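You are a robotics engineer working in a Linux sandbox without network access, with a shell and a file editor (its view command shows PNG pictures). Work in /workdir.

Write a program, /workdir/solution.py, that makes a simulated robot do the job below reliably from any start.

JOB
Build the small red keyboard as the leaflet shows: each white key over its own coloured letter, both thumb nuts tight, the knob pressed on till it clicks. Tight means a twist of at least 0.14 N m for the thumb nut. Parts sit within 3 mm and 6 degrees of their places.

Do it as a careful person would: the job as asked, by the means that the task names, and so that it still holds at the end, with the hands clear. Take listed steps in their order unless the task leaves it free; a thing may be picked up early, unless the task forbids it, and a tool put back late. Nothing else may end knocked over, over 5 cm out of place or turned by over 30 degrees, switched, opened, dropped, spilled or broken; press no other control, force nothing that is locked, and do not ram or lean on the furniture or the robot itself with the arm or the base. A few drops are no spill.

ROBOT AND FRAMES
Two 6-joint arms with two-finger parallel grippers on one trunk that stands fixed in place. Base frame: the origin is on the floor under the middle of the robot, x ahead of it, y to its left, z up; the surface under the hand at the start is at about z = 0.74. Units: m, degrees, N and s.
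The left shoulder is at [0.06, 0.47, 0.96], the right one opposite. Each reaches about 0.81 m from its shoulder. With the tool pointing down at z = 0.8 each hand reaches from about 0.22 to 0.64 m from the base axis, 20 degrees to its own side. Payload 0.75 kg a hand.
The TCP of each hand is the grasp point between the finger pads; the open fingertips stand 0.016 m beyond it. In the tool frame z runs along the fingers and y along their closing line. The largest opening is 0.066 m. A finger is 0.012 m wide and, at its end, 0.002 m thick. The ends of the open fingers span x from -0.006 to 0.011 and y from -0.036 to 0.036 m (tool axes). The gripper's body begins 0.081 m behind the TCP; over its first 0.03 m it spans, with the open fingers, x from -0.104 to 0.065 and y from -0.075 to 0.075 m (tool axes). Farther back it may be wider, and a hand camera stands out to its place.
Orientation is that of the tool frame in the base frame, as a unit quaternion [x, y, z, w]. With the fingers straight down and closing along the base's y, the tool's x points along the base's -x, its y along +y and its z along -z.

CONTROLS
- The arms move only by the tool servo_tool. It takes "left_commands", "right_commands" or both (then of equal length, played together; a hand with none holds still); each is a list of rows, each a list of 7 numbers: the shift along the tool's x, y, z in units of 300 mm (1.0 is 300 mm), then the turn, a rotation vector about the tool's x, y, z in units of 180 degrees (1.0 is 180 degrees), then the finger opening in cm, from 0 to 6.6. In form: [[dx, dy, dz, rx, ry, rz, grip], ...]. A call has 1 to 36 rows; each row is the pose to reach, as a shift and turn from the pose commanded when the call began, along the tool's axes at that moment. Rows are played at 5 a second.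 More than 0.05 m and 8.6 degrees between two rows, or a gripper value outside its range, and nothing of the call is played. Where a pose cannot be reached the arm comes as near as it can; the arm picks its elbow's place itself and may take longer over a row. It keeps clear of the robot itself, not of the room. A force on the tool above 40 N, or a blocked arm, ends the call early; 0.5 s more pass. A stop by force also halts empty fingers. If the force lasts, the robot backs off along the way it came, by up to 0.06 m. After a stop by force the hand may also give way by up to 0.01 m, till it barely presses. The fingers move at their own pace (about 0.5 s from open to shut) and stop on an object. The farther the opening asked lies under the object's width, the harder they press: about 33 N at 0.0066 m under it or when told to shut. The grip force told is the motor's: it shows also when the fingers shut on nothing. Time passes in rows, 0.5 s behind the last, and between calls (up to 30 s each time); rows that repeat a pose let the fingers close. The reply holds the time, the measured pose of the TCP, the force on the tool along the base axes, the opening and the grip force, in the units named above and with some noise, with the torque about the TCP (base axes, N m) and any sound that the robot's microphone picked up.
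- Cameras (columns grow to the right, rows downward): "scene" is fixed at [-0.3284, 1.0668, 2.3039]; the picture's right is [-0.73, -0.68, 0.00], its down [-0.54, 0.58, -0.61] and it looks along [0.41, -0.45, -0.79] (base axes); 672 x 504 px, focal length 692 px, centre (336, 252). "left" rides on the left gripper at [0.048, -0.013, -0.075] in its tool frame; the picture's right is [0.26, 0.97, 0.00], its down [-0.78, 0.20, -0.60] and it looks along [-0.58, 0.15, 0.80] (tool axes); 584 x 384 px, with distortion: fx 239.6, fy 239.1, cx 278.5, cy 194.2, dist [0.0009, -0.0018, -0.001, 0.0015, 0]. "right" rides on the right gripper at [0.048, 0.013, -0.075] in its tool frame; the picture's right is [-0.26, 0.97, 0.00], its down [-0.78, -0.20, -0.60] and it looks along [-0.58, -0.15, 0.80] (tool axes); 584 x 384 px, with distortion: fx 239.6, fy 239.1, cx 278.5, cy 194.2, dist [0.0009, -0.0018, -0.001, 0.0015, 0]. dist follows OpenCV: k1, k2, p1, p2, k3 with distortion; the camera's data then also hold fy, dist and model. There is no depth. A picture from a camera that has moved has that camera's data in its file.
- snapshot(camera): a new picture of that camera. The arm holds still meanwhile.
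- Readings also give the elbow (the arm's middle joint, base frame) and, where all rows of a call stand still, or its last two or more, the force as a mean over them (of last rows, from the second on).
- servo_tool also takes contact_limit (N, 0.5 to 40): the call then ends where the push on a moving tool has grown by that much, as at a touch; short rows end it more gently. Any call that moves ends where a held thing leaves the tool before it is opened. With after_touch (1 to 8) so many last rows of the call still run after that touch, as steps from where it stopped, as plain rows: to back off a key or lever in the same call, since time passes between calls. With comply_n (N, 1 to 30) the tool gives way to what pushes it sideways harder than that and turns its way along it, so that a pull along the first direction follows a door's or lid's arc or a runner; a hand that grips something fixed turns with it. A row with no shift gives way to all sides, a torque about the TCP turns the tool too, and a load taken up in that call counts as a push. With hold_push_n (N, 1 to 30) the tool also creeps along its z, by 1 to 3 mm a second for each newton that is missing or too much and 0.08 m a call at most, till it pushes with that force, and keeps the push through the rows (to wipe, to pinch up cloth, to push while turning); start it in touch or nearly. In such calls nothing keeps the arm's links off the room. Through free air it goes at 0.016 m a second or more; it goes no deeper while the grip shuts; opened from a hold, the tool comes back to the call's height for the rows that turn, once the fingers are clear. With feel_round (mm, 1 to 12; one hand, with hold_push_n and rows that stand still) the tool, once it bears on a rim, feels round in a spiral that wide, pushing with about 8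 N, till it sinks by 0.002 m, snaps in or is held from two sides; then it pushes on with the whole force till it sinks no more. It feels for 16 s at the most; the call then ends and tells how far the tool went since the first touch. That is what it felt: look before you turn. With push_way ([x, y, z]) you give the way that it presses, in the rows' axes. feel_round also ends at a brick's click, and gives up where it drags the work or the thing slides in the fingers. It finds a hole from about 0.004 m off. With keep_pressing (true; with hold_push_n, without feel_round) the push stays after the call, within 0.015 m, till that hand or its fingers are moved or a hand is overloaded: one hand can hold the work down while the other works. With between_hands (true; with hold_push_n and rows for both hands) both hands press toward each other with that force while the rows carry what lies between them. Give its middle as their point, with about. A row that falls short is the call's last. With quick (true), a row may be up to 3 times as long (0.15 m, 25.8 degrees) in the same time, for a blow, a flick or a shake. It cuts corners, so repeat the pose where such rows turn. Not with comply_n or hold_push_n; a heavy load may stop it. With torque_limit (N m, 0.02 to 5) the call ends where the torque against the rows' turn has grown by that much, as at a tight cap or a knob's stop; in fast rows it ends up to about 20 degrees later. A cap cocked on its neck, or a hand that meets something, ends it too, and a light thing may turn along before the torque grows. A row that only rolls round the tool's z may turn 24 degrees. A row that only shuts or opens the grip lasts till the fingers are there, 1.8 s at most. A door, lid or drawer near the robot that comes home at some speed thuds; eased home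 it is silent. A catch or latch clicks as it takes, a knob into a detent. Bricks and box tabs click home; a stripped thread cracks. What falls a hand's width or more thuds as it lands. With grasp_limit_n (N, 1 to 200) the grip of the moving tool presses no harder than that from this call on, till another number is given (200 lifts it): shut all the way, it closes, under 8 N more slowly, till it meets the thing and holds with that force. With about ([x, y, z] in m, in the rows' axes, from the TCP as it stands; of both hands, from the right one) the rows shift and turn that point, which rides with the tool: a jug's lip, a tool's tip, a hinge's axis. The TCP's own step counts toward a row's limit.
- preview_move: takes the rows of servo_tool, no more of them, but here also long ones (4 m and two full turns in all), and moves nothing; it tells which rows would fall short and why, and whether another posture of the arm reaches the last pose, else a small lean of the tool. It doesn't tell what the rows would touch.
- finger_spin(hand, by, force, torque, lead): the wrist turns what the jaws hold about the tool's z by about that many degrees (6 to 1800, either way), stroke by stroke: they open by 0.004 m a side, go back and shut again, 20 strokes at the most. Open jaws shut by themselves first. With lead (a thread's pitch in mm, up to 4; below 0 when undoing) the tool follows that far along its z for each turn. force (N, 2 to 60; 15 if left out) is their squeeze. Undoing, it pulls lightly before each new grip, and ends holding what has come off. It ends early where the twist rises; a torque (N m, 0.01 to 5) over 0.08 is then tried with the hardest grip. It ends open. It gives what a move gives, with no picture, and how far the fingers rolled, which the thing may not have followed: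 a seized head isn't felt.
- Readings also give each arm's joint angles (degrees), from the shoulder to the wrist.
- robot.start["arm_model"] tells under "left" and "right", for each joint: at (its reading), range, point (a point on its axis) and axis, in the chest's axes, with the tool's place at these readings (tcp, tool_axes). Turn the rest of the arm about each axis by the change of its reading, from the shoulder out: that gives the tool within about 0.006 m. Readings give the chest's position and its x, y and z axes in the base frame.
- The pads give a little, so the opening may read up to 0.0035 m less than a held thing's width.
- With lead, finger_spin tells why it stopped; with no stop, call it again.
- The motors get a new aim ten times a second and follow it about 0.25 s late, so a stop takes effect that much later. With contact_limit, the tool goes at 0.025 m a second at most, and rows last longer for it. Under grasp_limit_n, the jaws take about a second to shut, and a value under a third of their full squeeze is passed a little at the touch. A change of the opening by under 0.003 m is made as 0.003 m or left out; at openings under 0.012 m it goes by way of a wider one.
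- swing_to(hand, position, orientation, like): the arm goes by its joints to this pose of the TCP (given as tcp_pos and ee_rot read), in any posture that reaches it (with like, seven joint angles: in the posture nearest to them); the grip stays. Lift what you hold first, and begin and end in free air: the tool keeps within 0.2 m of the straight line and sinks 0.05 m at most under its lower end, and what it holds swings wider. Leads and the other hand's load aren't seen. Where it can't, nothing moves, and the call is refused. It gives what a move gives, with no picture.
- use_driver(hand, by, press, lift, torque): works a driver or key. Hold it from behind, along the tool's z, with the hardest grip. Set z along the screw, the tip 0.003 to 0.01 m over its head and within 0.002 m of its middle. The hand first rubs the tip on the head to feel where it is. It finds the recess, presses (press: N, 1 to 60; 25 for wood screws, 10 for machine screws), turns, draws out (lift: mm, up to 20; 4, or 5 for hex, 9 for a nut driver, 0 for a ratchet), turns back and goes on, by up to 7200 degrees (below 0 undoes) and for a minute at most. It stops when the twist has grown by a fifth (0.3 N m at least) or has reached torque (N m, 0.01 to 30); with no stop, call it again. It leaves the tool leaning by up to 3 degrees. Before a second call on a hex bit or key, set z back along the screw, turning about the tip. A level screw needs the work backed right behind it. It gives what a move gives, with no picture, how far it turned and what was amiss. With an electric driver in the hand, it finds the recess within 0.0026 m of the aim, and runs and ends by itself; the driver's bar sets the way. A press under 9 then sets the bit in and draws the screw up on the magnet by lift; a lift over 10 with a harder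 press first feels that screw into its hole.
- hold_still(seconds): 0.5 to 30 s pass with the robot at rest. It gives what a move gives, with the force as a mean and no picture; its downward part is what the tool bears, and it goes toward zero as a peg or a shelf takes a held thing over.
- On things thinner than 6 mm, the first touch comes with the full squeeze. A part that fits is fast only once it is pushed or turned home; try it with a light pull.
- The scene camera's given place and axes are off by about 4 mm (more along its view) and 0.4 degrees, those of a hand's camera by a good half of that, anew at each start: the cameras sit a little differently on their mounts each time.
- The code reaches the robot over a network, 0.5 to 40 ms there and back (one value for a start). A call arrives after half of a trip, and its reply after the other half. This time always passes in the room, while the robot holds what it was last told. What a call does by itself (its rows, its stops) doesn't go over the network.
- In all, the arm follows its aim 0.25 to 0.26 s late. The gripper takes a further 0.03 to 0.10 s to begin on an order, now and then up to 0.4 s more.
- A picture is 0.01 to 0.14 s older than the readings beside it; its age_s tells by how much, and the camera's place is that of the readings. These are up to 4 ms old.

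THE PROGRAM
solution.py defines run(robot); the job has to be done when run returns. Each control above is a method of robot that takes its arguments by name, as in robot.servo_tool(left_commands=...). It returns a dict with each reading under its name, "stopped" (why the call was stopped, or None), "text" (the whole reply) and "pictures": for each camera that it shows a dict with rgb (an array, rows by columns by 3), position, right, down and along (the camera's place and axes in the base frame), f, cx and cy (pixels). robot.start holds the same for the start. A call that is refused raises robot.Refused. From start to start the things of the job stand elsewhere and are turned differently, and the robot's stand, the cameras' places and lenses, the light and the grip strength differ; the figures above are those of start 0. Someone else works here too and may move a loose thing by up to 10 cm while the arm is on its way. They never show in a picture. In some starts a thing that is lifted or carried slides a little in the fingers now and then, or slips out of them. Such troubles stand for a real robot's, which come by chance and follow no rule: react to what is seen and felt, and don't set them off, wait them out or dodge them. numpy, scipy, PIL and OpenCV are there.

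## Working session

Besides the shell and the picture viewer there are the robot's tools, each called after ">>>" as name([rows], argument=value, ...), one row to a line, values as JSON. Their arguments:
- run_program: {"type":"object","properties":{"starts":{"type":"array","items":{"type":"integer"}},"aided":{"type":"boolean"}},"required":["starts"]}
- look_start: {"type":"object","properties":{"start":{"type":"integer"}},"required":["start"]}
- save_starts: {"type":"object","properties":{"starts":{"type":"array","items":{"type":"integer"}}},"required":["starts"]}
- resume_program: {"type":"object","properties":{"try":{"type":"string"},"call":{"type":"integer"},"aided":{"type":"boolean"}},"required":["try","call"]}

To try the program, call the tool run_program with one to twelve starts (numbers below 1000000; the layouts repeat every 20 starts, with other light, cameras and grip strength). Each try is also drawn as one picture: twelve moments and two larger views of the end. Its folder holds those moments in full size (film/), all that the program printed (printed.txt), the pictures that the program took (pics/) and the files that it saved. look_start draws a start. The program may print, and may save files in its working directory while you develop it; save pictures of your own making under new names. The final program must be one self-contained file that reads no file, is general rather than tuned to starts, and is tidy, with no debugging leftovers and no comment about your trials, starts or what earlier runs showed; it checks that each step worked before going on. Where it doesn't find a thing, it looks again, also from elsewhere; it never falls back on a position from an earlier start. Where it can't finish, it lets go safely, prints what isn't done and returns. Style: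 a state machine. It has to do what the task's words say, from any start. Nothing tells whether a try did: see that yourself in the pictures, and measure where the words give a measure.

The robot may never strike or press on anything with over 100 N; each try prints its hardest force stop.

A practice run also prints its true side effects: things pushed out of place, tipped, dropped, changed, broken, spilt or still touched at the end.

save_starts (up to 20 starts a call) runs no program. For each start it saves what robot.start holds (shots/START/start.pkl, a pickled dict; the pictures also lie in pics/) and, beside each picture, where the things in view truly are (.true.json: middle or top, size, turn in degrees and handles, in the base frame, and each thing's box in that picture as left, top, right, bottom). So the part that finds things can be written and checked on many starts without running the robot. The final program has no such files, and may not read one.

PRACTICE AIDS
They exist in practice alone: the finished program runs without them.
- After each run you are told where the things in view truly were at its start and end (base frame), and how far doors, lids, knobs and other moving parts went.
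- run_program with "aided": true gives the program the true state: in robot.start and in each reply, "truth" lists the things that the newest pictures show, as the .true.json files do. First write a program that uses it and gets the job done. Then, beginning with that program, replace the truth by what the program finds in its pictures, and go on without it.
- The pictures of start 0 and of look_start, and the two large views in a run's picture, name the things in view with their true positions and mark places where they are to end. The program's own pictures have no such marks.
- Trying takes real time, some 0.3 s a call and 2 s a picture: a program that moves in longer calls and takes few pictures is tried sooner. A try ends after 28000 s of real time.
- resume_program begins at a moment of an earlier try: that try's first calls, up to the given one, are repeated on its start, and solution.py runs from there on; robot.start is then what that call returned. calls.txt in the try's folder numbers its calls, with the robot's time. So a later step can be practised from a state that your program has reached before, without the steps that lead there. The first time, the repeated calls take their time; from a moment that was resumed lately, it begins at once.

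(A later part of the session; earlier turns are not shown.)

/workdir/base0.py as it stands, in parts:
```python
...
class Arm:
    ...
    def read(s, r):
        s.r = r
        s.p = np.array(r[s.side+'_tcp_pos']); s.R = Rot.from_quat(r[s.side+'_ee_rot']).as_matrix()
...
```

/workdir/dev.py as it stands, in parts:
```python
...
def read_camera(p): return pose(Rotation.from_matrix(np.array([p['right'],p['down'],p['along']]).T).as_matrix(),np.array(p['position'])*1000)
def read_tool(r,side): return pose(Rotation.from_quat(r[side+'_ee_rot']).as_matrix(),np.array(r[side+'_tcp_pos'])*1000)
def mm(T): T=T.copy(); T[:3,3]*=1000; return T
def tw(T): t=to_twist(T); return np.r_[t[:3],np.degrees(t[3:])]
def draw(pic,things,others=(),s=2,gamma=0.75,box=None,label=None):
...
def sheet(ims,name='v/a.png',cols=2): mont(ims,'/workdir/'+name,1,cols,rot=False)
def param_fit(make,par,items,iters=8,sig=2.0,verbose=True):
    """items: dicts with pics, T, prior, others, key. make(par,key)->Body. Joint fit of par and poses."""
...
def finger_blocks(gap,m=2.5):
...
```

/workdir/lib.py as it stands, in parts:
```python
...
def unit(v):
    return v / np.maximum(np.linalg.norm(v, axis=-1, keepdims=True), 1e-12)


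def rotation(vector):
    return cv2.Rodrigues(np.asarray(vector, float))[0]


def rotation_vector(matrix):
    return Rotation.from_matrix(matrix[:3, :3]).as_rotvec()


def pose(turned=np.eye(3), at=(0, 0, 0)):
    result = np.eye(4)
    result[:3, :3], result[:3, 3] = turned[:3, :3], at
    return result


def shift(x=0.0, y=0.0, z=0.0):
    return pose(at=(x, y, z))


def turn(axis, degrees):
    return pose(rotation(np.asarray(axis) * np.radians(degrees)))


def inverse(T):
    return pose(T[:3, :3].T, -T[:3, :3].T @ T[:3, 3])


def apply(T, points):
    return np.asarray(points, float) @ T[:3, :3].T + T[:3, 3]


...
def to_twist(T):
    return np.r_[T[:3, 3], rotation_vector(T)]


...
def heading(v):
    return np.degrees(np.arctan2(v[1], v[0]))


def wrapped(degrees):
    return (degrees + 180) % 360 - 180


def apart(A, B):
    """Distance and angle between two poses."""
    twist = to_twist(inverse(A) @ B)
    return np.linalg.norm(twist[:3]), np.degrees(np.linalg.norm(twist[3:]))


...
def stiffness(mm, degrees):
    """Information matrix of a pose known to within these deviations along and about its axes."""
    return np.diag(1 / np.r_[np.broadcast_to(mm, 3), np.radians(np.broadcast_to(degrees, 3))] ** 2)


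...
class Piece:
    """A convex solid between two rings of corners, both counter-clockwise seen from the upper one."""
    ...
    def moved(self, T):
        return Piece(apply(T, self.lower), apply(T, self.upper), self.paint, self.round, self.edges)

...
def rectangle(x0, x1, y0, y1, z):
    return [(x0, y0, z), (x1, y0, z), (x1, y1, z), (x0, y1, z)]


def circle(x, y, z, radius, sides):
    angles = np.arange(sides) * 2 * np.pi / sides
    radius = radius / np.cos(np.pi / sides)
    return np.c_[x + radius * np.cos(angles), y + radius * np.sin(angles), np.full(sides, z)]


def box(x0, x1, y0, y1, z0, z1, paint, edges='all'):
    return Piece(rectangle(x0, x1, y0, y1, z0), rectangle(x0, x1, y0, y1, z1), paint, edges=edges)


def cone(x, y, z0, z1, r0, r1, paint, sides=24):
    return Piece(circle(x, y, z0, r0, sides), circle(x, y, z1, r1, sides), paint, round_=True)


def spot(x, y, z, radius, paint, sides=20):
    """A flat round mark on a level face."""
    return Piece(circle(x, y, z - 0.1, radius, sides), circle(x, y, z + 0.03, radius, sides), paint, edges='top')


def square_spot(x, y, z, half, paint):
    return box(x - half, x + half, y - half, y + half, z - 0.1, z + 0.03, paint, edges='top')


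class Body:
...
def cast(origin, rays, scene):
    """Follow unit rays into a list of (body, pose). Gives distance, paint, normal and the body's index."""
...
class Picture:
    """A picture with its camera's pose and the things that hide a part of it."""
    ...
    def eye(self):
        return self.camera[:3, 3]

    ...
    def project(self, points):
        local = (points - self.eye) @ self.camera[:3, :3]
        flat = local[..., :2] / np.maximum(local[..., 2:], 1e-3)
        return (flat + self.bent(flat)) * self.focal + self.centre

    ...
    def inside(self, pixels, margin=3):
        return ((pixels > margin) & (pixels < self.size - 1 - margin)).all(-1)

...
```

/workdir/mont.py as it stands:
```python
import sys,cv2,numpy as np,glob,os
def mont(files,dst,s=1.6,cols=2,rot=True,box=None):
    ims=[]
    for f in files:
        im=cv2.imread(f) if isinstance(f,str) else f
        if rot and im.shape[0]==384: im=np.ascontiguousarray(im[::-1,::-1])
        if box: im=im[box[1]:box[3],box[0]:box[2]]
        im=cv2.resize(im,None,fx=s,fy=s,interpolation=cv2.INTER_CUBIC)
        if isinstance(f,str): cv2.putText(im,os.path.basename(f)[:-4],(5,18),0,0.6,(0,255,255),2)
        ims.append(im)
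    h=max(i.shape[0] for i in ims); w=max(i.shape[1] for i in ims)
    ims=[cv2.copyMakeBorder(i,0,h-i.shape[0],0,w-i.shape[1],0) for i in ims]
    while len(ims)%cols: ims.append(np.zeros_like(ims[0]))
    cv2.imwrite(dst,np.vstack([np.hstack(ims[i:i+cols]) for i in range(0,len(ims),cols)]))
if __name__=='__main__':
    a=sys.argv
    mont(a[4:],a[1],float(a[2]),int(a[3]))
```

View /workdir/v/a.png

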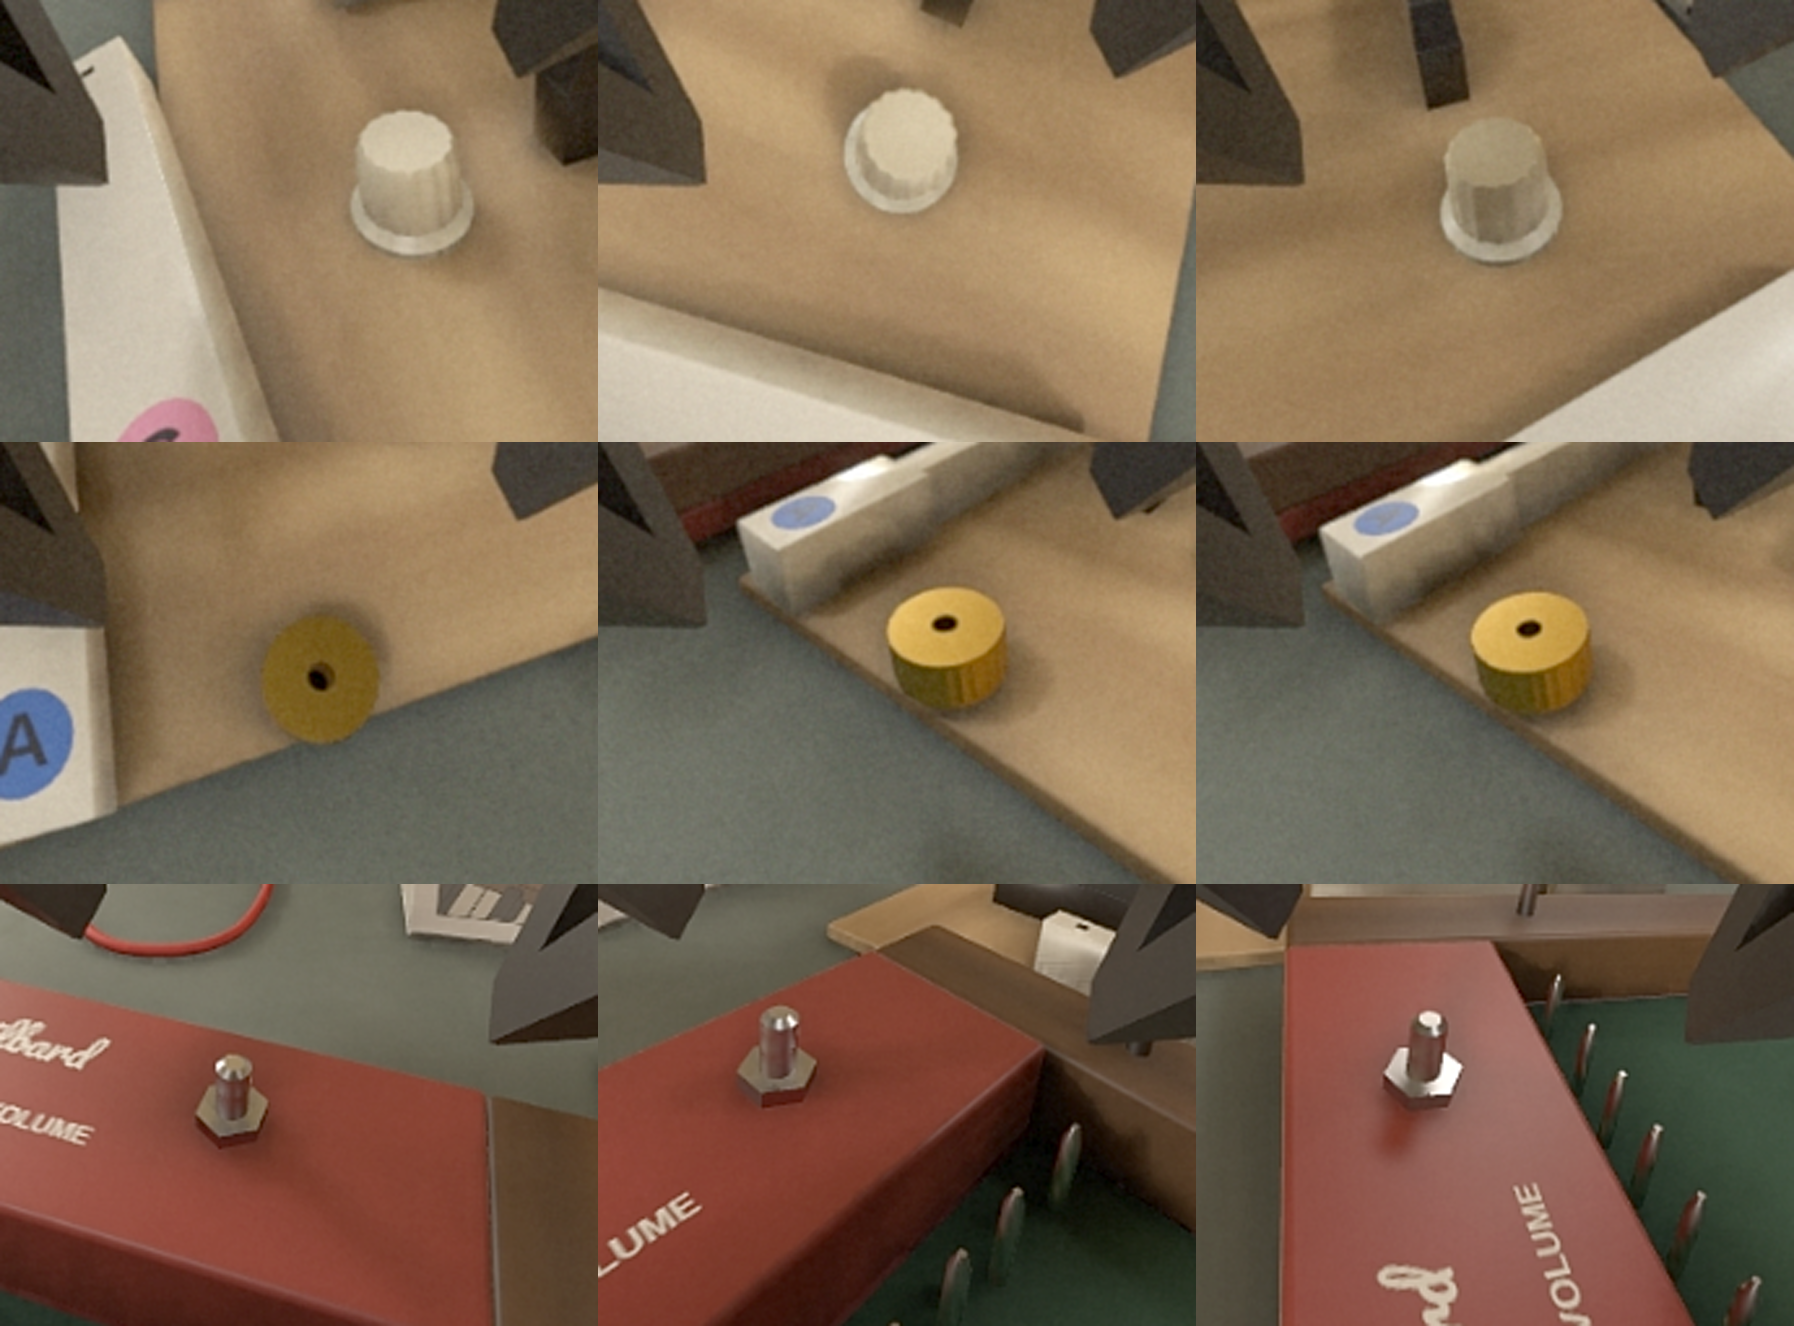

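```bash
cd /workdir; cat > t_case2.py <<'EOF'
from dev import *
L=pickle.load(open('runs/003_start0/log.pkl','rb')); S=[e for e in L if e['kind']=='snap'][:31]
C,Ts=pickle.load(open('frame.pkl','rb'))
NOTES=['C','D','E','F','G','A','B',"C'"]
BL=[-73.1,-44.4,-2.6,23.5,49.6]; RP=[-86.9,-58.75,-30.6,-16.4,10.45,36.55,63.4,82.25]+BL
def make(p,key):
    bed=15.5; ps=[box(-p['bx'],p['bx'],p['bf'],p['bb'],p['z0'],p['bz'],'lacquer'),
      box(-p['ix']+0.01,p['ix']-0.01,p['lb'],p['pf'],14,bed,'felt',edges=None),
      box(-p['ix'],p['ix'],p['lf'],p['lb'],14,p['lz'],'lacquer'),
      box(-p['ix'],p['ix'],p['pf'],p['pb'],14,p['pz'],'lacquer'),
      box(-p['ox'],-p['ix'],p['cf'],p['cb'],p['bz'],p['cz'],'walnut'),box(p['ix'],p['ox'],p['cf'],p['cb'],p['bz'],p['cz'],'walnut')]
    ps+=[spot(p['dx']+(i-3.5)*23.5,-73.5,bed,p['dr'],n) for i,n in enumerate(NOTES)]
    ps+=[spot(p['gx']+i*p['gp'],p['gy']+j*p['gq'],p['gz'],p['gr'],'hole',6) for i in range(10) for j in range(6)]
    ps+=[cone(x+p['px'],p['py'],bed,30,p['pr'],p['pr'],'steel',12) for x in RP]
    ps+=[cone((i-3.5)*23.5+p['wx'],p['wy'],bed,26,p['pr'],p['pr'],'steel',12) for i in range(8)]
    ps+=[cone(x+p['kx'],p['ky'],bed,26,p['pr'],p['pr'],'steel',12) for x in BL]
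    for x,y in ((p['s0'],p['sy0']),(p['s1'],p['sy1'])): ps+=[cone(x,y,p['cz'],p['sz'],p['sr'],p['sr'],'steel',16)]
    ps+=[cone(p['hx'],p['hy'],p['hb'],p['hz'],p['hr'],p['hr'],'steel',16)]
    a=np.radians(np.arange(6)*60+30); ring=lambda z:np.c_[p['hx']+p['hR']*np.cos(a),p['hy']+p['hR']*np.sin(a),np.full(6,z)]
    ps+=[Piece(ring(p['pz']),ring(p['hb']),'steel')]
    return Body(ps)
par,T=pickle.load(open('casefit.pkl','rb')); par.pop('pitch')
par.update(px=0,py=37.5,pr=1.5,wx=0,wy=-55,kx=0,ky=-20.6,s0=-107.7,s1=107.7,sy0=37.5,sy1=37.5,sz=58,sr=2.5,hx=52,hy=77,hb=38,hz=47.5,hr=3,hR=6)
items=[]
for e,U in zip(S,Ts):
    cam=inverse(mm(C))@mm(U); tool=cam@inverse(read_camera(e['pic']))@read_tool(e['r'],'left')
    items.append(dict(pics=[Picture(e['pic'],cam,[(finger_blocks(e['r']['left_finger_gap']*1000),tool)])],T=T.copy(),prior=stiffness(1,.5),key=0))
par=param_fit(make,par,items,12)
b=make(par,0)
ims=[]
for k,P in enumerate([(52,77,42),(107.7,37.5,48),(-107.7,37.5,48),(0,37.5,25)]):
    o=sorted(items,key=lambda it:np.linalg.norm(apply(it['T'],P)-it['pics'][0].eye) if it['pics'][0].inside(it['pics'][0].project(apply(it['T'],P)),30) and cast(it['pics'][0].eye,unit(apply(it['T'],P)-it['pics'][0].eye)[None],it['pics'][0].hidden)[3][0]<0 else 1e9)[:4]
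    for it in o:
        u,v=(583,383)-it['pics'][0].project(apply(it['T'],P))
        ims.append(draw(it['pics'][0],[(b,it['T'])],s=6,box=(u-28,v-28,u+28,v+28)))
sheet(ims,cols=4)
pickle.dump((par,[it['T'] for it in items]),open('casefit2.pkl','wb'))
EOF
python t_case2.py
```

```text
bx=121.73(0.50) bf=-96.05(0.14) bb=97.50(2.00) z0=-3.68(0.41) bz=14.53(0.06) ix=95.41(0.03) lb=-89.38(0.03) lf=-97.03(0.03) lz=20.99(0.06) pf=50.06(0.05) pb=97.35(0.06) pz=33.75(0.07) ox=119.12(0.04) cf=-96.98(0.04) cb=95.57(0.08) cz=35.05(0.05) dx=0.01(0.02) dr=8.59(0.01) gx=-84.40(0.04) gp=5.02(0.01) gy=61.91(0.05) gq=5.00(0.01) gz=33.96(0.07) gr=1.18(0.01) px=-0.42(0.03) py=37.24(0.04) pr=1.06(0.01) wx=-0.57(0.03) wy=-55.63(0.03) kx=-0.69(0.04) ky=-20.96(0.04) s0=-108.90(0.07) s1=107.30(0.11) sy0=38.13(0.09) sy1=37.95(0.10) sz=56.24(0.17) sr=1.31(0.03) hx=50.03(0.05) hy=76.43(0.08) hb=36.54(0.17) hz=45.83(0.18) hr=2.84(0.06) hR=6.32(0.05)
scores [0.78 0.77 0.79 0.78 0.71 0.69 0.74 0.68 0.72 0.75 0.75 0.73 0.75 0.75 0.77 0.74 0.79 0.75 0.75 0.67 0.76 0.74 0.76 0.78 0.79 0.64 0.74 0.75 0.74 0.74 0.74]
```

View /workdir/v/a.png

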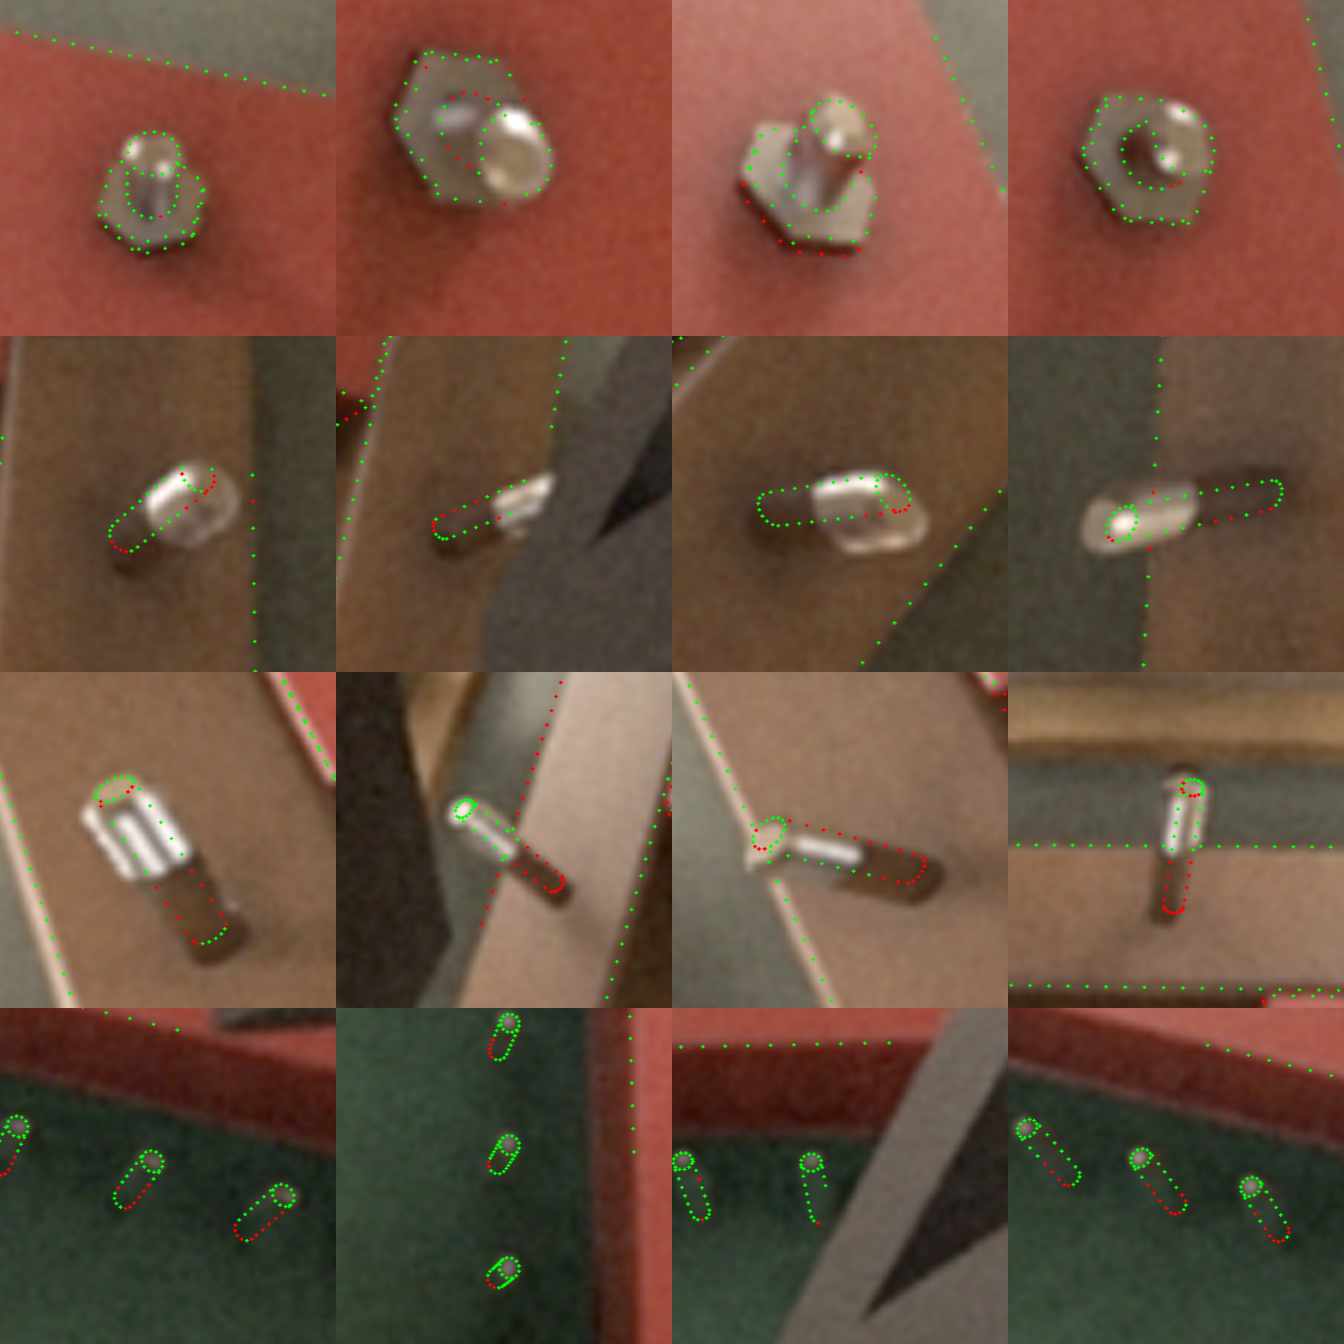

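```bash
cd /workdir; python - <<'EOF'
s=open('t_case2.py').read()
s=s.replace("ps+=[cone(x+p['px'],p['py'],bed,30,p['pr'],p['pr'],'steel',12) for x in RP]","ps+=[spot(x*p['sc']/100+p['px'],p['py'],p['ph'],p['pr'],'steel',8) for x in RP]")
s=s.replace("ps+=[cone((i-3.5)*23.5+p['wx'],p['wy'],bed,26,p['pr'],p['pr'],'steel',12) for i in range(8)]","ps+=[spot((i-3.5)*23.5*p['sc']/100+p['wx'],p['wy'],p['wh'],p['pr'],'steel',8) for i in range(8)]")
s=s.replace("ps+=[cone(x+p['kx'],p['ky'],bed,26,p['pr'],p['pr'],'steel',12) for x in BL]","ps+=[spot(x*p['sc']/100+p['kx'],p['ky'],p['kh'],p['pr'],'steel',8) for x in BL]")
s=s.replace("p['sz'],p['sr'],p['sr']","p['sz'],2.4,2.4").replace("(i-3.5)*23.5,-73.5,bed","(i-3.5)*p['pitch'],p['dy'],p['dz']").replace("; par.pop('pitch')","")
s=s.replace("par.update(px=0,py=37.5,pr=1.5,","par.update(sc=100,dy=-73.5,dz=15.5,ph=34,wh=30.5,kh=30.5,px=0,py=37.5,pr=.9,").replace("sr=2.5,","").replace("sz=58","sz=59").replace("hx=52,hy=77","hx=50.5,hy=76.3")
s=s.replace("par=param_fit(make,par,items,12)","one=[dict(pics=[it['pics'][0] for it in items],T=T.copy(),prior=stiffness(.01,.001),key=0)]; par=param_fit(make,par,one,12)")
open('t_case2.py','w').write(s)
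EOF
python t_case2.py
```

```text
bx=121.68(0.43) bf=-96.10(0.12) bb=97.50(2.00) z0=-3.29(0.34) bz=15.12(0.04) ix=95.10(0.02) lb=-89.43(0.02) lf=-97.05(0.02) lz=20.95(0.05) pf=49.42(0.03) pb=96.89(0.04) pz=35.59(0.05) ox=118.94(0.03) cf=-97.06(0.03) cb=95.94(0.06) cz=35.75(0.03) dx=-0.24(0.02) pitch=23.46(0.01) dr=8.59(0.01) gx=-84.30(0.03) gp=5.01(0.01) gy=61.25(0.03) gq=5.01(0.01) gz=35.93(0.04) gr=1.18(0.01) sc=99.84(0.05) dy=-73.50(0.02) dz=15.50(0.03) ph=33.34(0.09) wh=29.30(0.07) kh=29.42(0.10) px=-0.34(0.04) py=36.29(0.04) pr=0.82(0.01) wx=-0.32(0.03) wy=-55.55(0.03) kx=-0.31(0.05) ky=-21.61(0.05) s0=-108.49(0.05) s1=107.57(0.09) sy0=36.57(0.07) sy1=36.40(0.08) sz=57.32(0.12) hx=49.61(0.04) hy=75.50(0.06) hb=38.96(0.16) hz=48.11(0.16) hr=2.85(0.06) hR=6.27(0.04)
scores [0.79]
```

View /workdir/v/a.png

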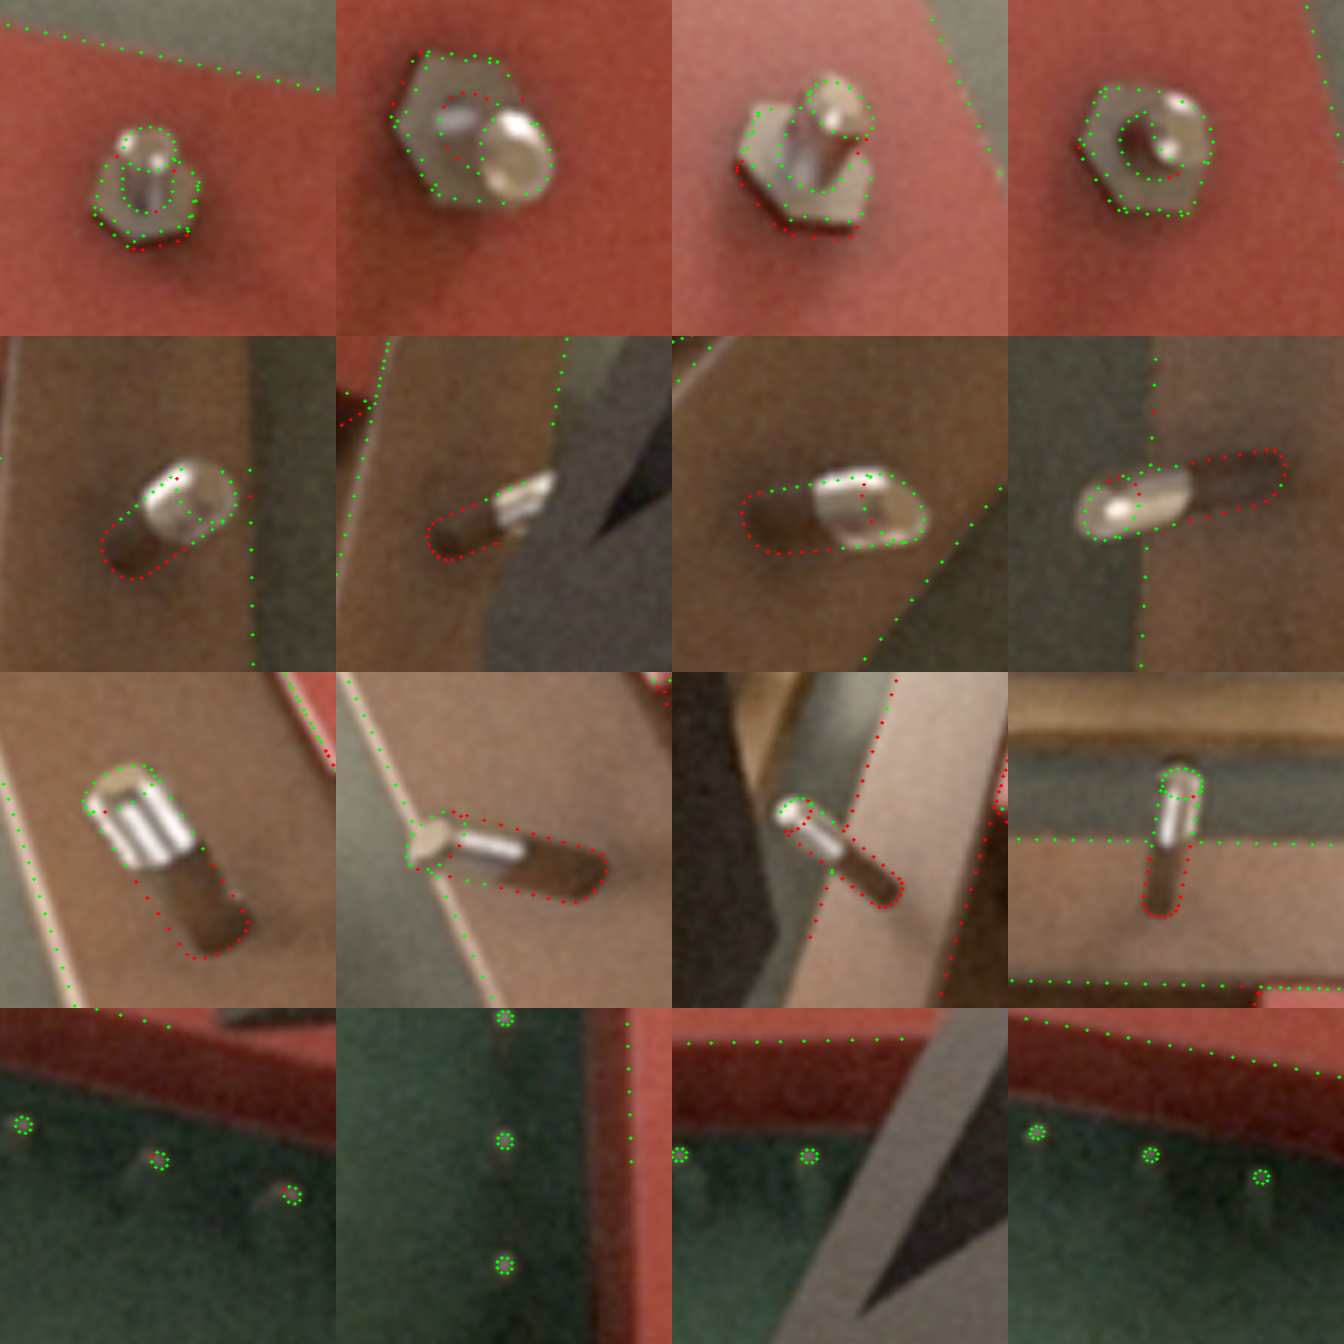

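```bash
cd /workdir; python - <<'EOF'
from dev import *
L=pickle.load(open('runs/005_start8/log.pkl','rb')); r=L[0]['r']
print(r['arm_model']['left']); print(r['left_joint angles'])
p=[e for e in L if e['kind']=='snap'][3]['pic']; print([list(map(float,p[k])) for k in('position','right','down','along')])
print([e for e in L if e['kind']=='go'][3]['r']['text'][:900])
EOF
head -c 1500 runs/005_start8/calls.txt; ls runs/005_start8/pics | head -5
```

```text
{'at': [52.43, 19.34, 0.0, 68.31, 0.09, 93.73, 52.16], 'range': [[-175.0, 175.0], [-104.0, 70.0], [0.0, 0.0], [2.0, 178.0], [-175.0, 175.0], [-105.0, 126.0], [-175.0, 175.0]], 'point': [[0.06, 0.47, -0.048], [0.06, 0.47, 0.0], [0.06, 0.47, 0.0], [0.1548, 0.3467, 0.2633], [0.2767, 0.1883, 0.2715], [0.3376, 0.1091, 0.2756], [0.3359, 0.111, 0.1709]], 'axis': [[0.0, 0.0, -1.0], [0.7926, 0.6097, 0.0], [0.0, 0.0, 0.0], [0.7926, 0.6097, 0.0], [-0.6092, 0.792, -0.0409], [0.7927, 0.6097, -0.0015], [0.016, -0.0183, 0.9997]], 'slides': [False, False, False, False, False, False, False], 'tcp': [0.3345, 0.1128, 0.0759], 'tool_axes': [[-0.9999, 0.004, 0.0152], [0.0042, 0.9998, 0.0182], [-0.0152, 0.0183, -0.9997]]}
[52.4, 19.3, 0.0, 68.3, 0.1, 93.7, 52.2]
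[[0.4333, -0.1801, 0.829], [0.9819, 0.1107, 0.1537], [-0.106, -0.3512, 0.9303], [0.1569, -0.9297, -0.3331]]
time_s: 7.6
left_tcp_pos: [0.3342, 0.1127, 1.0361]
left_ee_rot: [0.002, 1.0, 0.009, -0.008]
left_ft_force: [-1.3, 0.0, -0.8]
left_mean force: [-0.34, 0.05, -0.16]
left_wrist_torque: [0.04, 0.03, 0.01]
left_finger_gap: 0.0659
left_grip_force: 0.0
left_joint angles: [52.4, 19.3, 0.0, 68.3, 0.1, 93.8, 52.1]
left_elbow: [0.155, 0.3469, 1.223]
right_tcp_pos: [0.4476, -0.2624, 0.7951]
right_ee_rot: [0.556, 0.776, -0.17, 0.245]
right_ft_force: [2.7, 2.4, 1.7]
right_mean force: [1.98, 0.99, 2.35]
right_wrist_torque: [-0.04, 0.11, 0.02]
right_finger_gap: 0.0659
right_grip_force: 0.1
right_joint angles: [42.0, 40.2, 0.0, 89.3, -34.2, 69.1, 131.2]
right_elbow: [0.2381, -0.31, 1.1509]
right joints allow a turn about the tool's z of: [40.0, -300.0]
chest position: [-0.0, 0.0001, 0.9599]
chest axes: [[1.0, 0.0, 0.0], [0.0, 1.0, 0.0], [0.0, 0.0, 1.0]]
1 1.9 s servo_tool
2 1.9 s snapshot
3 4.1 s servo_tool
4 4.1 s snapshot
5 6.2 s servo_tool
6 6.2 s snapshot
7 7.6 s servo_tool
8 7.6 s snapshot
9 8.9 s servo_tool
10 8.9 s snapshot
11 11.2 s servo_tool
12 11.2 s snapshot
13 13.4 s servo_tool
14 13.4 s snapshot
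15 15.1 s servo_tool
16 15.1 s snapshot
17 17.4 s servo_tool
18 17.4 s snapshot
19 19.6 s servo_tool
20 19.6 s snapshot
21 21.7 s servo_tool
22 21.7 s snapshot
23 23.9 s servo_tool
24 23.9 s snapshot
25 26.6 s servo_tool
26 26.6 s snapshot
27 28.9 s servo_tool
28 28.9 s snapshot
29 30.7 s servo_tool
30 30.7 s snapshot
31 33.6 s servo_tool
32 33.6 s snapshot
33 34.4 s servo_tool
34 34.4 s snapshot
35 36.5 s servo_tool
36 38.0 s servo_tool
37 38.0 s snapshot
38 39.8 s servo_tool
39 39.8 s snapshot
40 41.3 s servo_tool
41 41.3 s snapshot
42 43.0 s servo_tool
43 43.0 s snapshot
44 44.8 s servo_tool
45 44.8 s snapshot
46 46.3 s servo_tool
47 46.3 s snapshot
48 48.2 s servo_tool
49 48.3 s snapshot
50 51.2 s servo_tool
51 51.2 s snapshot
52 52.9 s servo_tool
53 52.9 s snapshot
54 54.5 s servo_tool
55 54.5 s snapshot
56 56.0 s servo_tool
57 56.0 s snapshot
58 58.8 s servo_tool
59 58.8 s snapshot
60 60.5 s servo_tool
61 60.5 s snapshot
62 62.2 s servo_tool
63 62.2 s snapshot
64 63.8 s servo_tool
65 63.8 s snapshot
66 67.1 s servo_tool
67 67.1 s snapshot
68 70.2 s servo_tool
69 70.2 s snapshot
70 72.0 s servo_tool
71 72.0 s snapshot
72 74.9 s servo_tool
73 74.9 s snapshot
74 77.7 s servo_tool
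75 77.7 s snapshot
76 80.4 s servo_to000_left.json
000_left.png
000_right.json
000_right.png
000_scene.json
```

```bash
cd /workdir; cat > src/25_parts.py <<'EOF'
# ---------------------------------------------------------------------------
# The kit. In the case's frame x runs along the key row, y to the rear and z up
# from the table. A part's frame has the same axes when the part is in place.
# ---------------------------------------------------------------------------

TABLE, BOARD = 740.0, 6.0
BED, DECK = 15.5, 35.7
PIN_ROW, STUD_SPAN, SHAFT = 36.5, 108.0, (50.0, 75.5)
NOTES = ('C', 'D', 'E', 'F', 'G', 'A', 'B', "C'")
WHITE_PLACES = dict(zip(NOTES, (np.arange(8) - 3.5) * 23.5))
BLACK_PLACES = (-73.1, -44.4, -2.6, 23.5, 49.6)
HEAD = 11.1
TAILS = {'C': (-HEAD, 1.8), 'D': (-7.1, 7.1), 'E': (-1.8, HEAD), 'F': (-HEAD, 1.8),
         'G': (-7.1, 4.45), 'A': (-4.45, 7.1), 'B': (-1.8, HEAD), "C'": (-HEAD, HEAD)}


def case_body():
    pieces = [box(-119.5, 119.5, -97.2, 97.2, 0, 15.1, 'lacquer', edges=None),
              box(-95.2, 95.2, -89.5, 49.5, 14, BED, 'felt', edges=None),
              box(-95.25, 95.25, -97.2, -89.5, 14, 21, 'lacquer'),
              box(-95.25, 95.25, 49.5, 97.1, 14, DECK, 'lacquer'),
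              box(-119.15, -95.25, -97.2, 96.3, 15.1, DECK, 'walnut'),
              box(95.25, 119.15, -97.2, 96.3, 15.1, DECK, 'walnut'),
              cone(*SHAFT, 39, 48.2, 2.9, 2.9, 'steel', 12),
              Piece(circle(0, 0, DECK, 5.45, 6), circle(0, 0, 39, 5.45, 6), 'steel').moved(shift(*SHAFT) @ turn(Z, 30))]
    pieces += [cone(x, PIN_ROW, DECK, 57.5, 2.4, 2.4, 'steel', 12) for x in (-STUD_SPAN, STUD_SPAN)]
    pieces += [spot(x, -73.6, BED, 8.6, note) for note, x in WHITE_PLACES.items()]
    pieces += [spot(-84.1 + 5.02 * i, 61.35 + 5.02 * j, 35.9, 1.2, 'hole', 6) for i in range(10) for j in range(6)]
    return Body(pieces)


def white_key_body(note):
    left, right = TAILS[note]
    return Body([box(-HEAD, HEAD, -67.5, -19.5, 0, 20, 'ivory'), box(left, right, -19.5, 67.5, 0, 20, 'ivory'),
                 spot(0, -53.5, 20, 8.5, note), square_spot((left + right) / 2, 56.5, 20, 1.9, 'hole')])


def black_key_body():
    return Body([box(-5.85, 5.85, -42.5, 42.5, 0, 20, 'ebony'), square_spot(0, 31.5, 20, 1.9, 'hole'),
                 Piece(rectangle(-5.85, 5.85, -42.5, 19.5, 20), rectangle(-5.2, 5.2, -37.3, 19.5, 31), 'ebony')])


def rail_body():
    return Body([box(-119, 119, -11, 11, 0, 14, 'walnut')]
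                + [spot(x, 0, z, 3.1, 'hole', 12) for x in (-STUD_SPAN, STUD_SPAN) for z in (14,)])


def nut_body():
    return Body([cone(0, 0, 0, 13, 11, 11, 'brass'), spot(0, 0, 13, 2.3, 'hole', 8)])


def knob_body():
    return Body([cone(0, 0, 0, 2, 13, 13, 'ivory'), cone(0, 0, 2, 18, 10.5, 9.5, 'ivory')])


CASE = case_body()
BODIES = {**{note: white_key_body(note) for note in NOTES},
          'black': black_key_body(), 'rail': rail_body(), 'nut': nut_body(), 'knob': knob_body()}


EOF
cat > src/50_arm.py <<'EOF'
# ---------------------------------------------------------------------------
# The arms. Their joints read off by small constant angles, which pictures of
# the case reveal, and rest short of their aim by what friction holds back.
# ---------------------------------------------------------------------------

JOINTS = [0, 1, 3, 4, 5, 6]
DOWN = turn(Y, 180)
FRICTION = np.radians([0.27, 0.55, 0.5, 0.17, 0.22, 0.26])
USUAL_SAG = np.radians([0.0, 0.33, -0.15, 0.05, 0.25, 0.0])
FULLY_OPEN = 66.0


class Trouble(Exception):
    """A step went otherwise than planned."""


def read_pose(axes, position):
    return pose(Rotation.from_matrix(np.array(axes, float).T).as_matrix(), 1000 * np.array(position))


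def camera_of(data):
    return read_pose([data['right'], data['down'], data['along']], data['position'])


def finger_body(gap, margin=0.0):
    """The fingers in the tool's frame."""
    pieces = []
    for sign in (1, -1):
        def ring(x0, x1, y0, y1, z):
            return rectangle(x0 - margin, x1 + margin,
                             *sorted([sign * (gap / 2 + y0 - margin), sign * (gap / 2 + y1 + margin)]), z)
        rings = [(ring(-17, 25, 2, 27, -58), ring(3, 12, 0, 2, 16 + margin)),
                 (ring(-17, 31, 5, 27, -58), ring(0, 28, 3.5, 27, -38))]
        pieces += [Piece(near, far, 'finger', edges=None) for near, far in rings]
    return Body(pieces)


class Chain:
    """An arm's kinematics."""

    def __init__(self, start, side):
        model, chest = start['arm_model'][side], read_pose(start['chest axes'], start['chest position'])
        self.zero, self.limits = (np.radians(np.array(model[key])[JOINTS]) for key in ('at', 'range'))
        self.points = apply(chest, 1000 * np.array(model['point'])[JOINTS])
        self.axes = unit(np.array(model['axis'])[JOINTS]) @ chest[:3, :3].T
        self.tool = chest @ read_pose(model['tool_axes'], model['tcp'])
        shoulder, elbow, wrist = self.points[[1, 2, 4]]
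        self.shoulder, self.wrist = shoulder, apply(inverse(self.tool), wrist)
        self.span = np.linalg.norm(elbow - shoulder) + np.linalg.norm(wrist - elbow)

    def forward(self, joints):
        """The tool's pose and its Jacobian."""
        R, at, axes, points = np.eye(3), np.zeros(3), [], []
        for axis, point, angle in zip(self.axes, self.points, joints - self.zero):
            axes.append(R @ axis)
            points.append(R @ point + at)
            R = R @ rotation(axis * angle)
            at = points[-1] - R @ point
        T = pose(R, at) @ self.tool
        return T, np.vstack([np.cross(axes, T[:3, 3] - points).T, np.transpose(axes)])

    def at(self, joints):
        return self.forward(joints)[0]

    def spare_reach(self, T):
        return self.span - np.linalg.norm(apply(T, self.wrist) - self.shoulder)

    def solve(self, T, near=None):
        """The joints for a pose of the tool, or None."""
        if near is None:
            near = np.radians([-heading(apply(T, self.wrist) - self.shoulder), 30, 60, 0, 80, 0])
            near[5] = -np.radians(heading(self.at(near)[:3, :3].T @ T[:3, 0]))
            joints = self.solve(T, near)
            return None if joints is None else np.r_[joints[:5], np.radians(wrapped(np.degrees(joints[5])))]
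        joints = np.array(near)
        for _ in range(25):
            here, J = self.forward(joints)
            miss = np.r_[T[:3, 3] - here[:3, 3], cv2.Rodrigues(T[:3, :3] @ here[:3, :3].T)[0].ravel()]
            step = np.linalg.solve(J.T @ (J * TWIST_WEIGHT[:, None]) + 1e-2 * np.eye(6), J.T @ (TWIST_WEIGHT * miss))
            joints += step * min(1, 0.4 / (np.abs(step).max() + 1e-12))
            if np.abs(step).max() < 1e-4:
                return joints if np.abs(miss[:3]).max() < 0.3 else None
        return None


TWIST_WEIGHT = np.r_[np.ones(3), np.full(3, 200.0 ** 2)]


class Arm:
    def __init__(self, robot, side):
        self.robot, self.side = robot, side
        self.chain = Chain(robot.start, side)
        self.offsets, self.sag, self.lean = np.zeros(6), USUAL_SAG.copy(), np.zeros(6)
        self.opening = FULLY_OPEN
        self.read(robot.start)
        self.aim = self.joints.copy()
        self.told_mount = inverse(self.chain.at(self.joints)) @ camera_of(robot.start['pictures'][side])
        self.mount = self.told_mount

    def read(self, reply):
        """Take in a reply; the joint angles are sharpened by the more finely given pose."""
        self.reply = reply
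        joints = np.radians(np.array(self.reading('joint angles'))[JOINTS])
        here, J = self.chain.forward(joints)
        told = pose(Rotation.from_quat(self.reading('ee_rot')).as_matrix(), 1000 * np.array(self.reading('tcp_pos')))
        miss = np.r_[told[:3, 3] - here[:3, 3], rotation_vector(told @ here.T)]
        weight = stiffness(0.12, 0.05)
        self.joints = joints + np.linalg.solve(J.T @ weight @ J + np.eye(6) / np.radians(0.04) ** 2, J.T @ weight @ miss)
        self.gap = 1000 * self.reading('finger_gap')

    def reading(self, name):
        return self.reply[f'{self.side}_{name}']

    @property
    def tool(self):
        return self.chain.at(self.joints + self.offsets)

    def posture(self, T, spare=7.0):
        """Joint readings that put the tool at T, well away from limits and singular postures; or None."""
        joints = self.chain.solve(T) if self.chain.spare_reach(T) > spare else None
        if joints is None:
            return None
        joints = joints - self.offsets
        room = np.minimum(joints - self.chain.limits[:, 0], self.chain.limits[:, 1] - joints).min()
        return joints if room > np.radians(2) and joints[4] > np.radians(20) else None

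    def line(self, first, last, pace):
        """Joint readings along a straight line between two postures, pace mm apart."""
        ends = [self.chain.at(joints)[:3, 3] for joints in (first, last)]
        change = last - first
        swing = np.abs(change[[0, 3, 5]]).sum() + abs(change[[1, 2, 4]].sum())
        count = int(max(np.linalg.norm(ends[1] - ends[0]), np.degrees(swing) * 5) / pace) + 1
        path = []
        for share in np.arange(1, count) / count:
            joints = first + share * change
            straight = self.chain.solve(pose(self.chain.at(joints), ends[0] + share * (ends[1] - ends[0])), joints)
            path.append(joints if straight is None else straight)
        return path + [last]

    def rows(self, path):
        """Rows for as much of a path as one call takes, each with its aim and the side it leans to."""
        origin, before, lean, steps = inverse(self.chain.at(self.aim)), self.joints, self.lean, []
        for joints in path[:34]:
            moving = np.abs(joints - before) > np.radians(0.025)
            lean, before = np.where(moving, np.sign(joints - before), lean), np.where(moving, joints, before)
            aim = before - self.sag + lean * FRICTION
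            twist = to_twist(origin @ self.chain.at(aim))
            steps.append(([*map(float, twist[:3] / 300), *map(float, twist[3:] / np.pi), self.opening / 10], aim, lean))
            if np.linalg.norm(twist[3:]) > np.radians(150):
                break
        return steps

    def follow(self, path, free=True, **options):
        """Play a path of joint readings. After a move through free air, what is left over counts as sag."""
        while path:
            steps = self.rows(path)
            path, rows = path[len(steps):], [step[0] for step in steps]
            self.read(self.robot.servo_tool(**{f'{self.side}_commands': rows + rows[-1:]}, **options))
            _, self.aim, self.lean = steps[-1]
            if self.reply['stopped'] or any('out of reach' in key for key in self.reply):
                self.forget_aim()
                return False
            if free:
                sag = self.joints - self.aim + self.lean * FRICTION
                self.sag = np.clip(sag, USUAL_SAG - FRICTION - 0.005, USUAL_SAG + FRICTION + 0.005)
                self.aim = self.aim + sag - self.sag
        return True

    def forget_aim(self):
        self.aim, self.lean = self.joints - self.sag, np.zeros(6)

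    def move(self, *poses, pace=32.0, free=True, **options):
        path = [self.joints]
        for T in poses:
            joints = self.posture(T, spare=3.0)
            if joints is None:
                raise Trouble('a pose is out of reach')
            path += self.line(path[-1], joints, pace)
        return self.follow(path[1:], free, **options)

    def grip(self, opening, **options):
        self.opening = float(np.clip(opening, 0, FULLY_OPEN))
        rows = [[0.0] * 6 + [self.opening / 10]] * 3
        self.read(self.robot.servo_tool(**{f'{self.side}_commands': rows}, **options))

    def look(self):
        data = self.robot.snapshot(camera=self.side)['pictures'][self.side]
        return self.picture(data)

    def picture(self, data):
        joints = self.chain.solve(camera_of(data) @ inverse(self.told_mount), self.joints)
        picture = Picture(data, np.eye(4))
        picture.joints, picture.fingers = self.joints if joints is None else joints, finger_body(self.gap, 2.0)
        return self.placed(picture)

    def placed(self, picture):
        """Give a picture the place that the present calibration puts it at."""
        picture.tool = self.chain.at(picture.joints + self.offsets)
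        picture.camera, picture.hidden = picture.tool @ self.mount, [(picture.fingers, picture.tool)]
        return picture

    def viewpoint(self, target, yaw, tilt, distance):
        """The tool's pose that shows a point in the part of the picture that the fingers leave free."""
        R = turn(Z, yaw) @ turn(Y, tilt) @ DOWN
        return shift(*target) @ R @ shift(*-apply(self.mount, distance * unit(np.array([0, -0.3, 1]))))


EOF
python - <<'EOF'
from dev import *
class Rb: pass
rb=Rb(); rb.start=pickle.load(open('shots/8/start.pkl','rb'))
for side in('left','right'):
    a=Arm(rb,side); print(np.degrees(a.joints),a.chain.span,tw(a.mount),a.chain.wrist)
    t=time.time()
    for yaw in (0,90,170,-90,-170):
        for tilt in(0,-30):
            q=a.posture(shift(400,200*(1 if side=='left' else -1),790)@turn(Z,yaw)@turn(Y,tilt)@DOWN); print(yaw,tilt,None if q is None else np.degrees(q))
    print(time.time()-t)
    print(a.viewpoint([400,200,750],0,0,200)[:3,3], a.mount[:3,:3]@unit(np.array([0,-.3,1])))
EOF
```

```text
[52.45 19.31 68.32  0.11 93.69 52.21] 605.8400140791471 [ 48.04 -12.29 -74.77 -31.14 -23.97  72.54] [  -0.07   -0.05 -199.76]
0 0 [38.46 31.3  99.36  0.04 49.37 38.4 ]
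0 -30 [ 48.36  25.64 117.96 -56.49  26.58  97.71]
90 0 [ 38.45  31.29  99.38   0.05  49.29 128.37]
90 -30 [ 47.4   44.82  79.15 -20.09  79.66 145.17]
170 0 [  38.45   31.28   99.4    -0.03   49.27 -151.57]
170 -30 [  33.24   48.64   71.43   11.38   87.85 -160.06]
-90 0 [ 38.47  31.28  99.39  -0.05  49.34 -51.54]
-90 -30 [  26.6    27.84  113.5    50.62   35.28 -104.85]
-170 0 [  38.46   31.28   99.41   -0.05   49.28 -131.55]
-170 -30 [  29.96   45.4    77.98   18.95   80.95 -147.15]
0.012742996215820312
[382.2  194.86 863.28] [-0.33  0.09  0.94]
[40.95  8.98 84.44  0.09 87.82 40.71] 605.8332670413024 [ 47.65  12.97 -74.46 -25.6  -33.41 100.79] [  -0.08   -0.05 -199.75]
0 0 [38.43 31.3  99.4   0.04 49.35 38.37]
0 -30 [ 48.32  25.64 118.01 -56.57  26.55  97.76]
90 0 [ 38.45  31.3   99.4   -0.05  49.34 -51.56]
90 -30 [  26.58   27.86  113.49   50.61   35.3  -104.86]
170 0 [  38.45   31.28   99.44   -0.04   49.26 -131.56]
170 -30 [  29.96   45.39   78.01   18.95   80.95 -147.16]
-90 0 [ 38.43  31.28  99.44   0.05  49.27 128.36]
-90 -30 [ 47.4   44.79  79.24 -20.1   79.63 145.18]
-170 0 [  38.45   31.27   99.44   -0.03   49.25 -151.57]
-170 -30 [  33.24   48.63   71.48   11.37   87.85 -160.07]
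0.0197446346282959
[381.85 204.73 863.57] [-0.33 -0.09  0.94]
```

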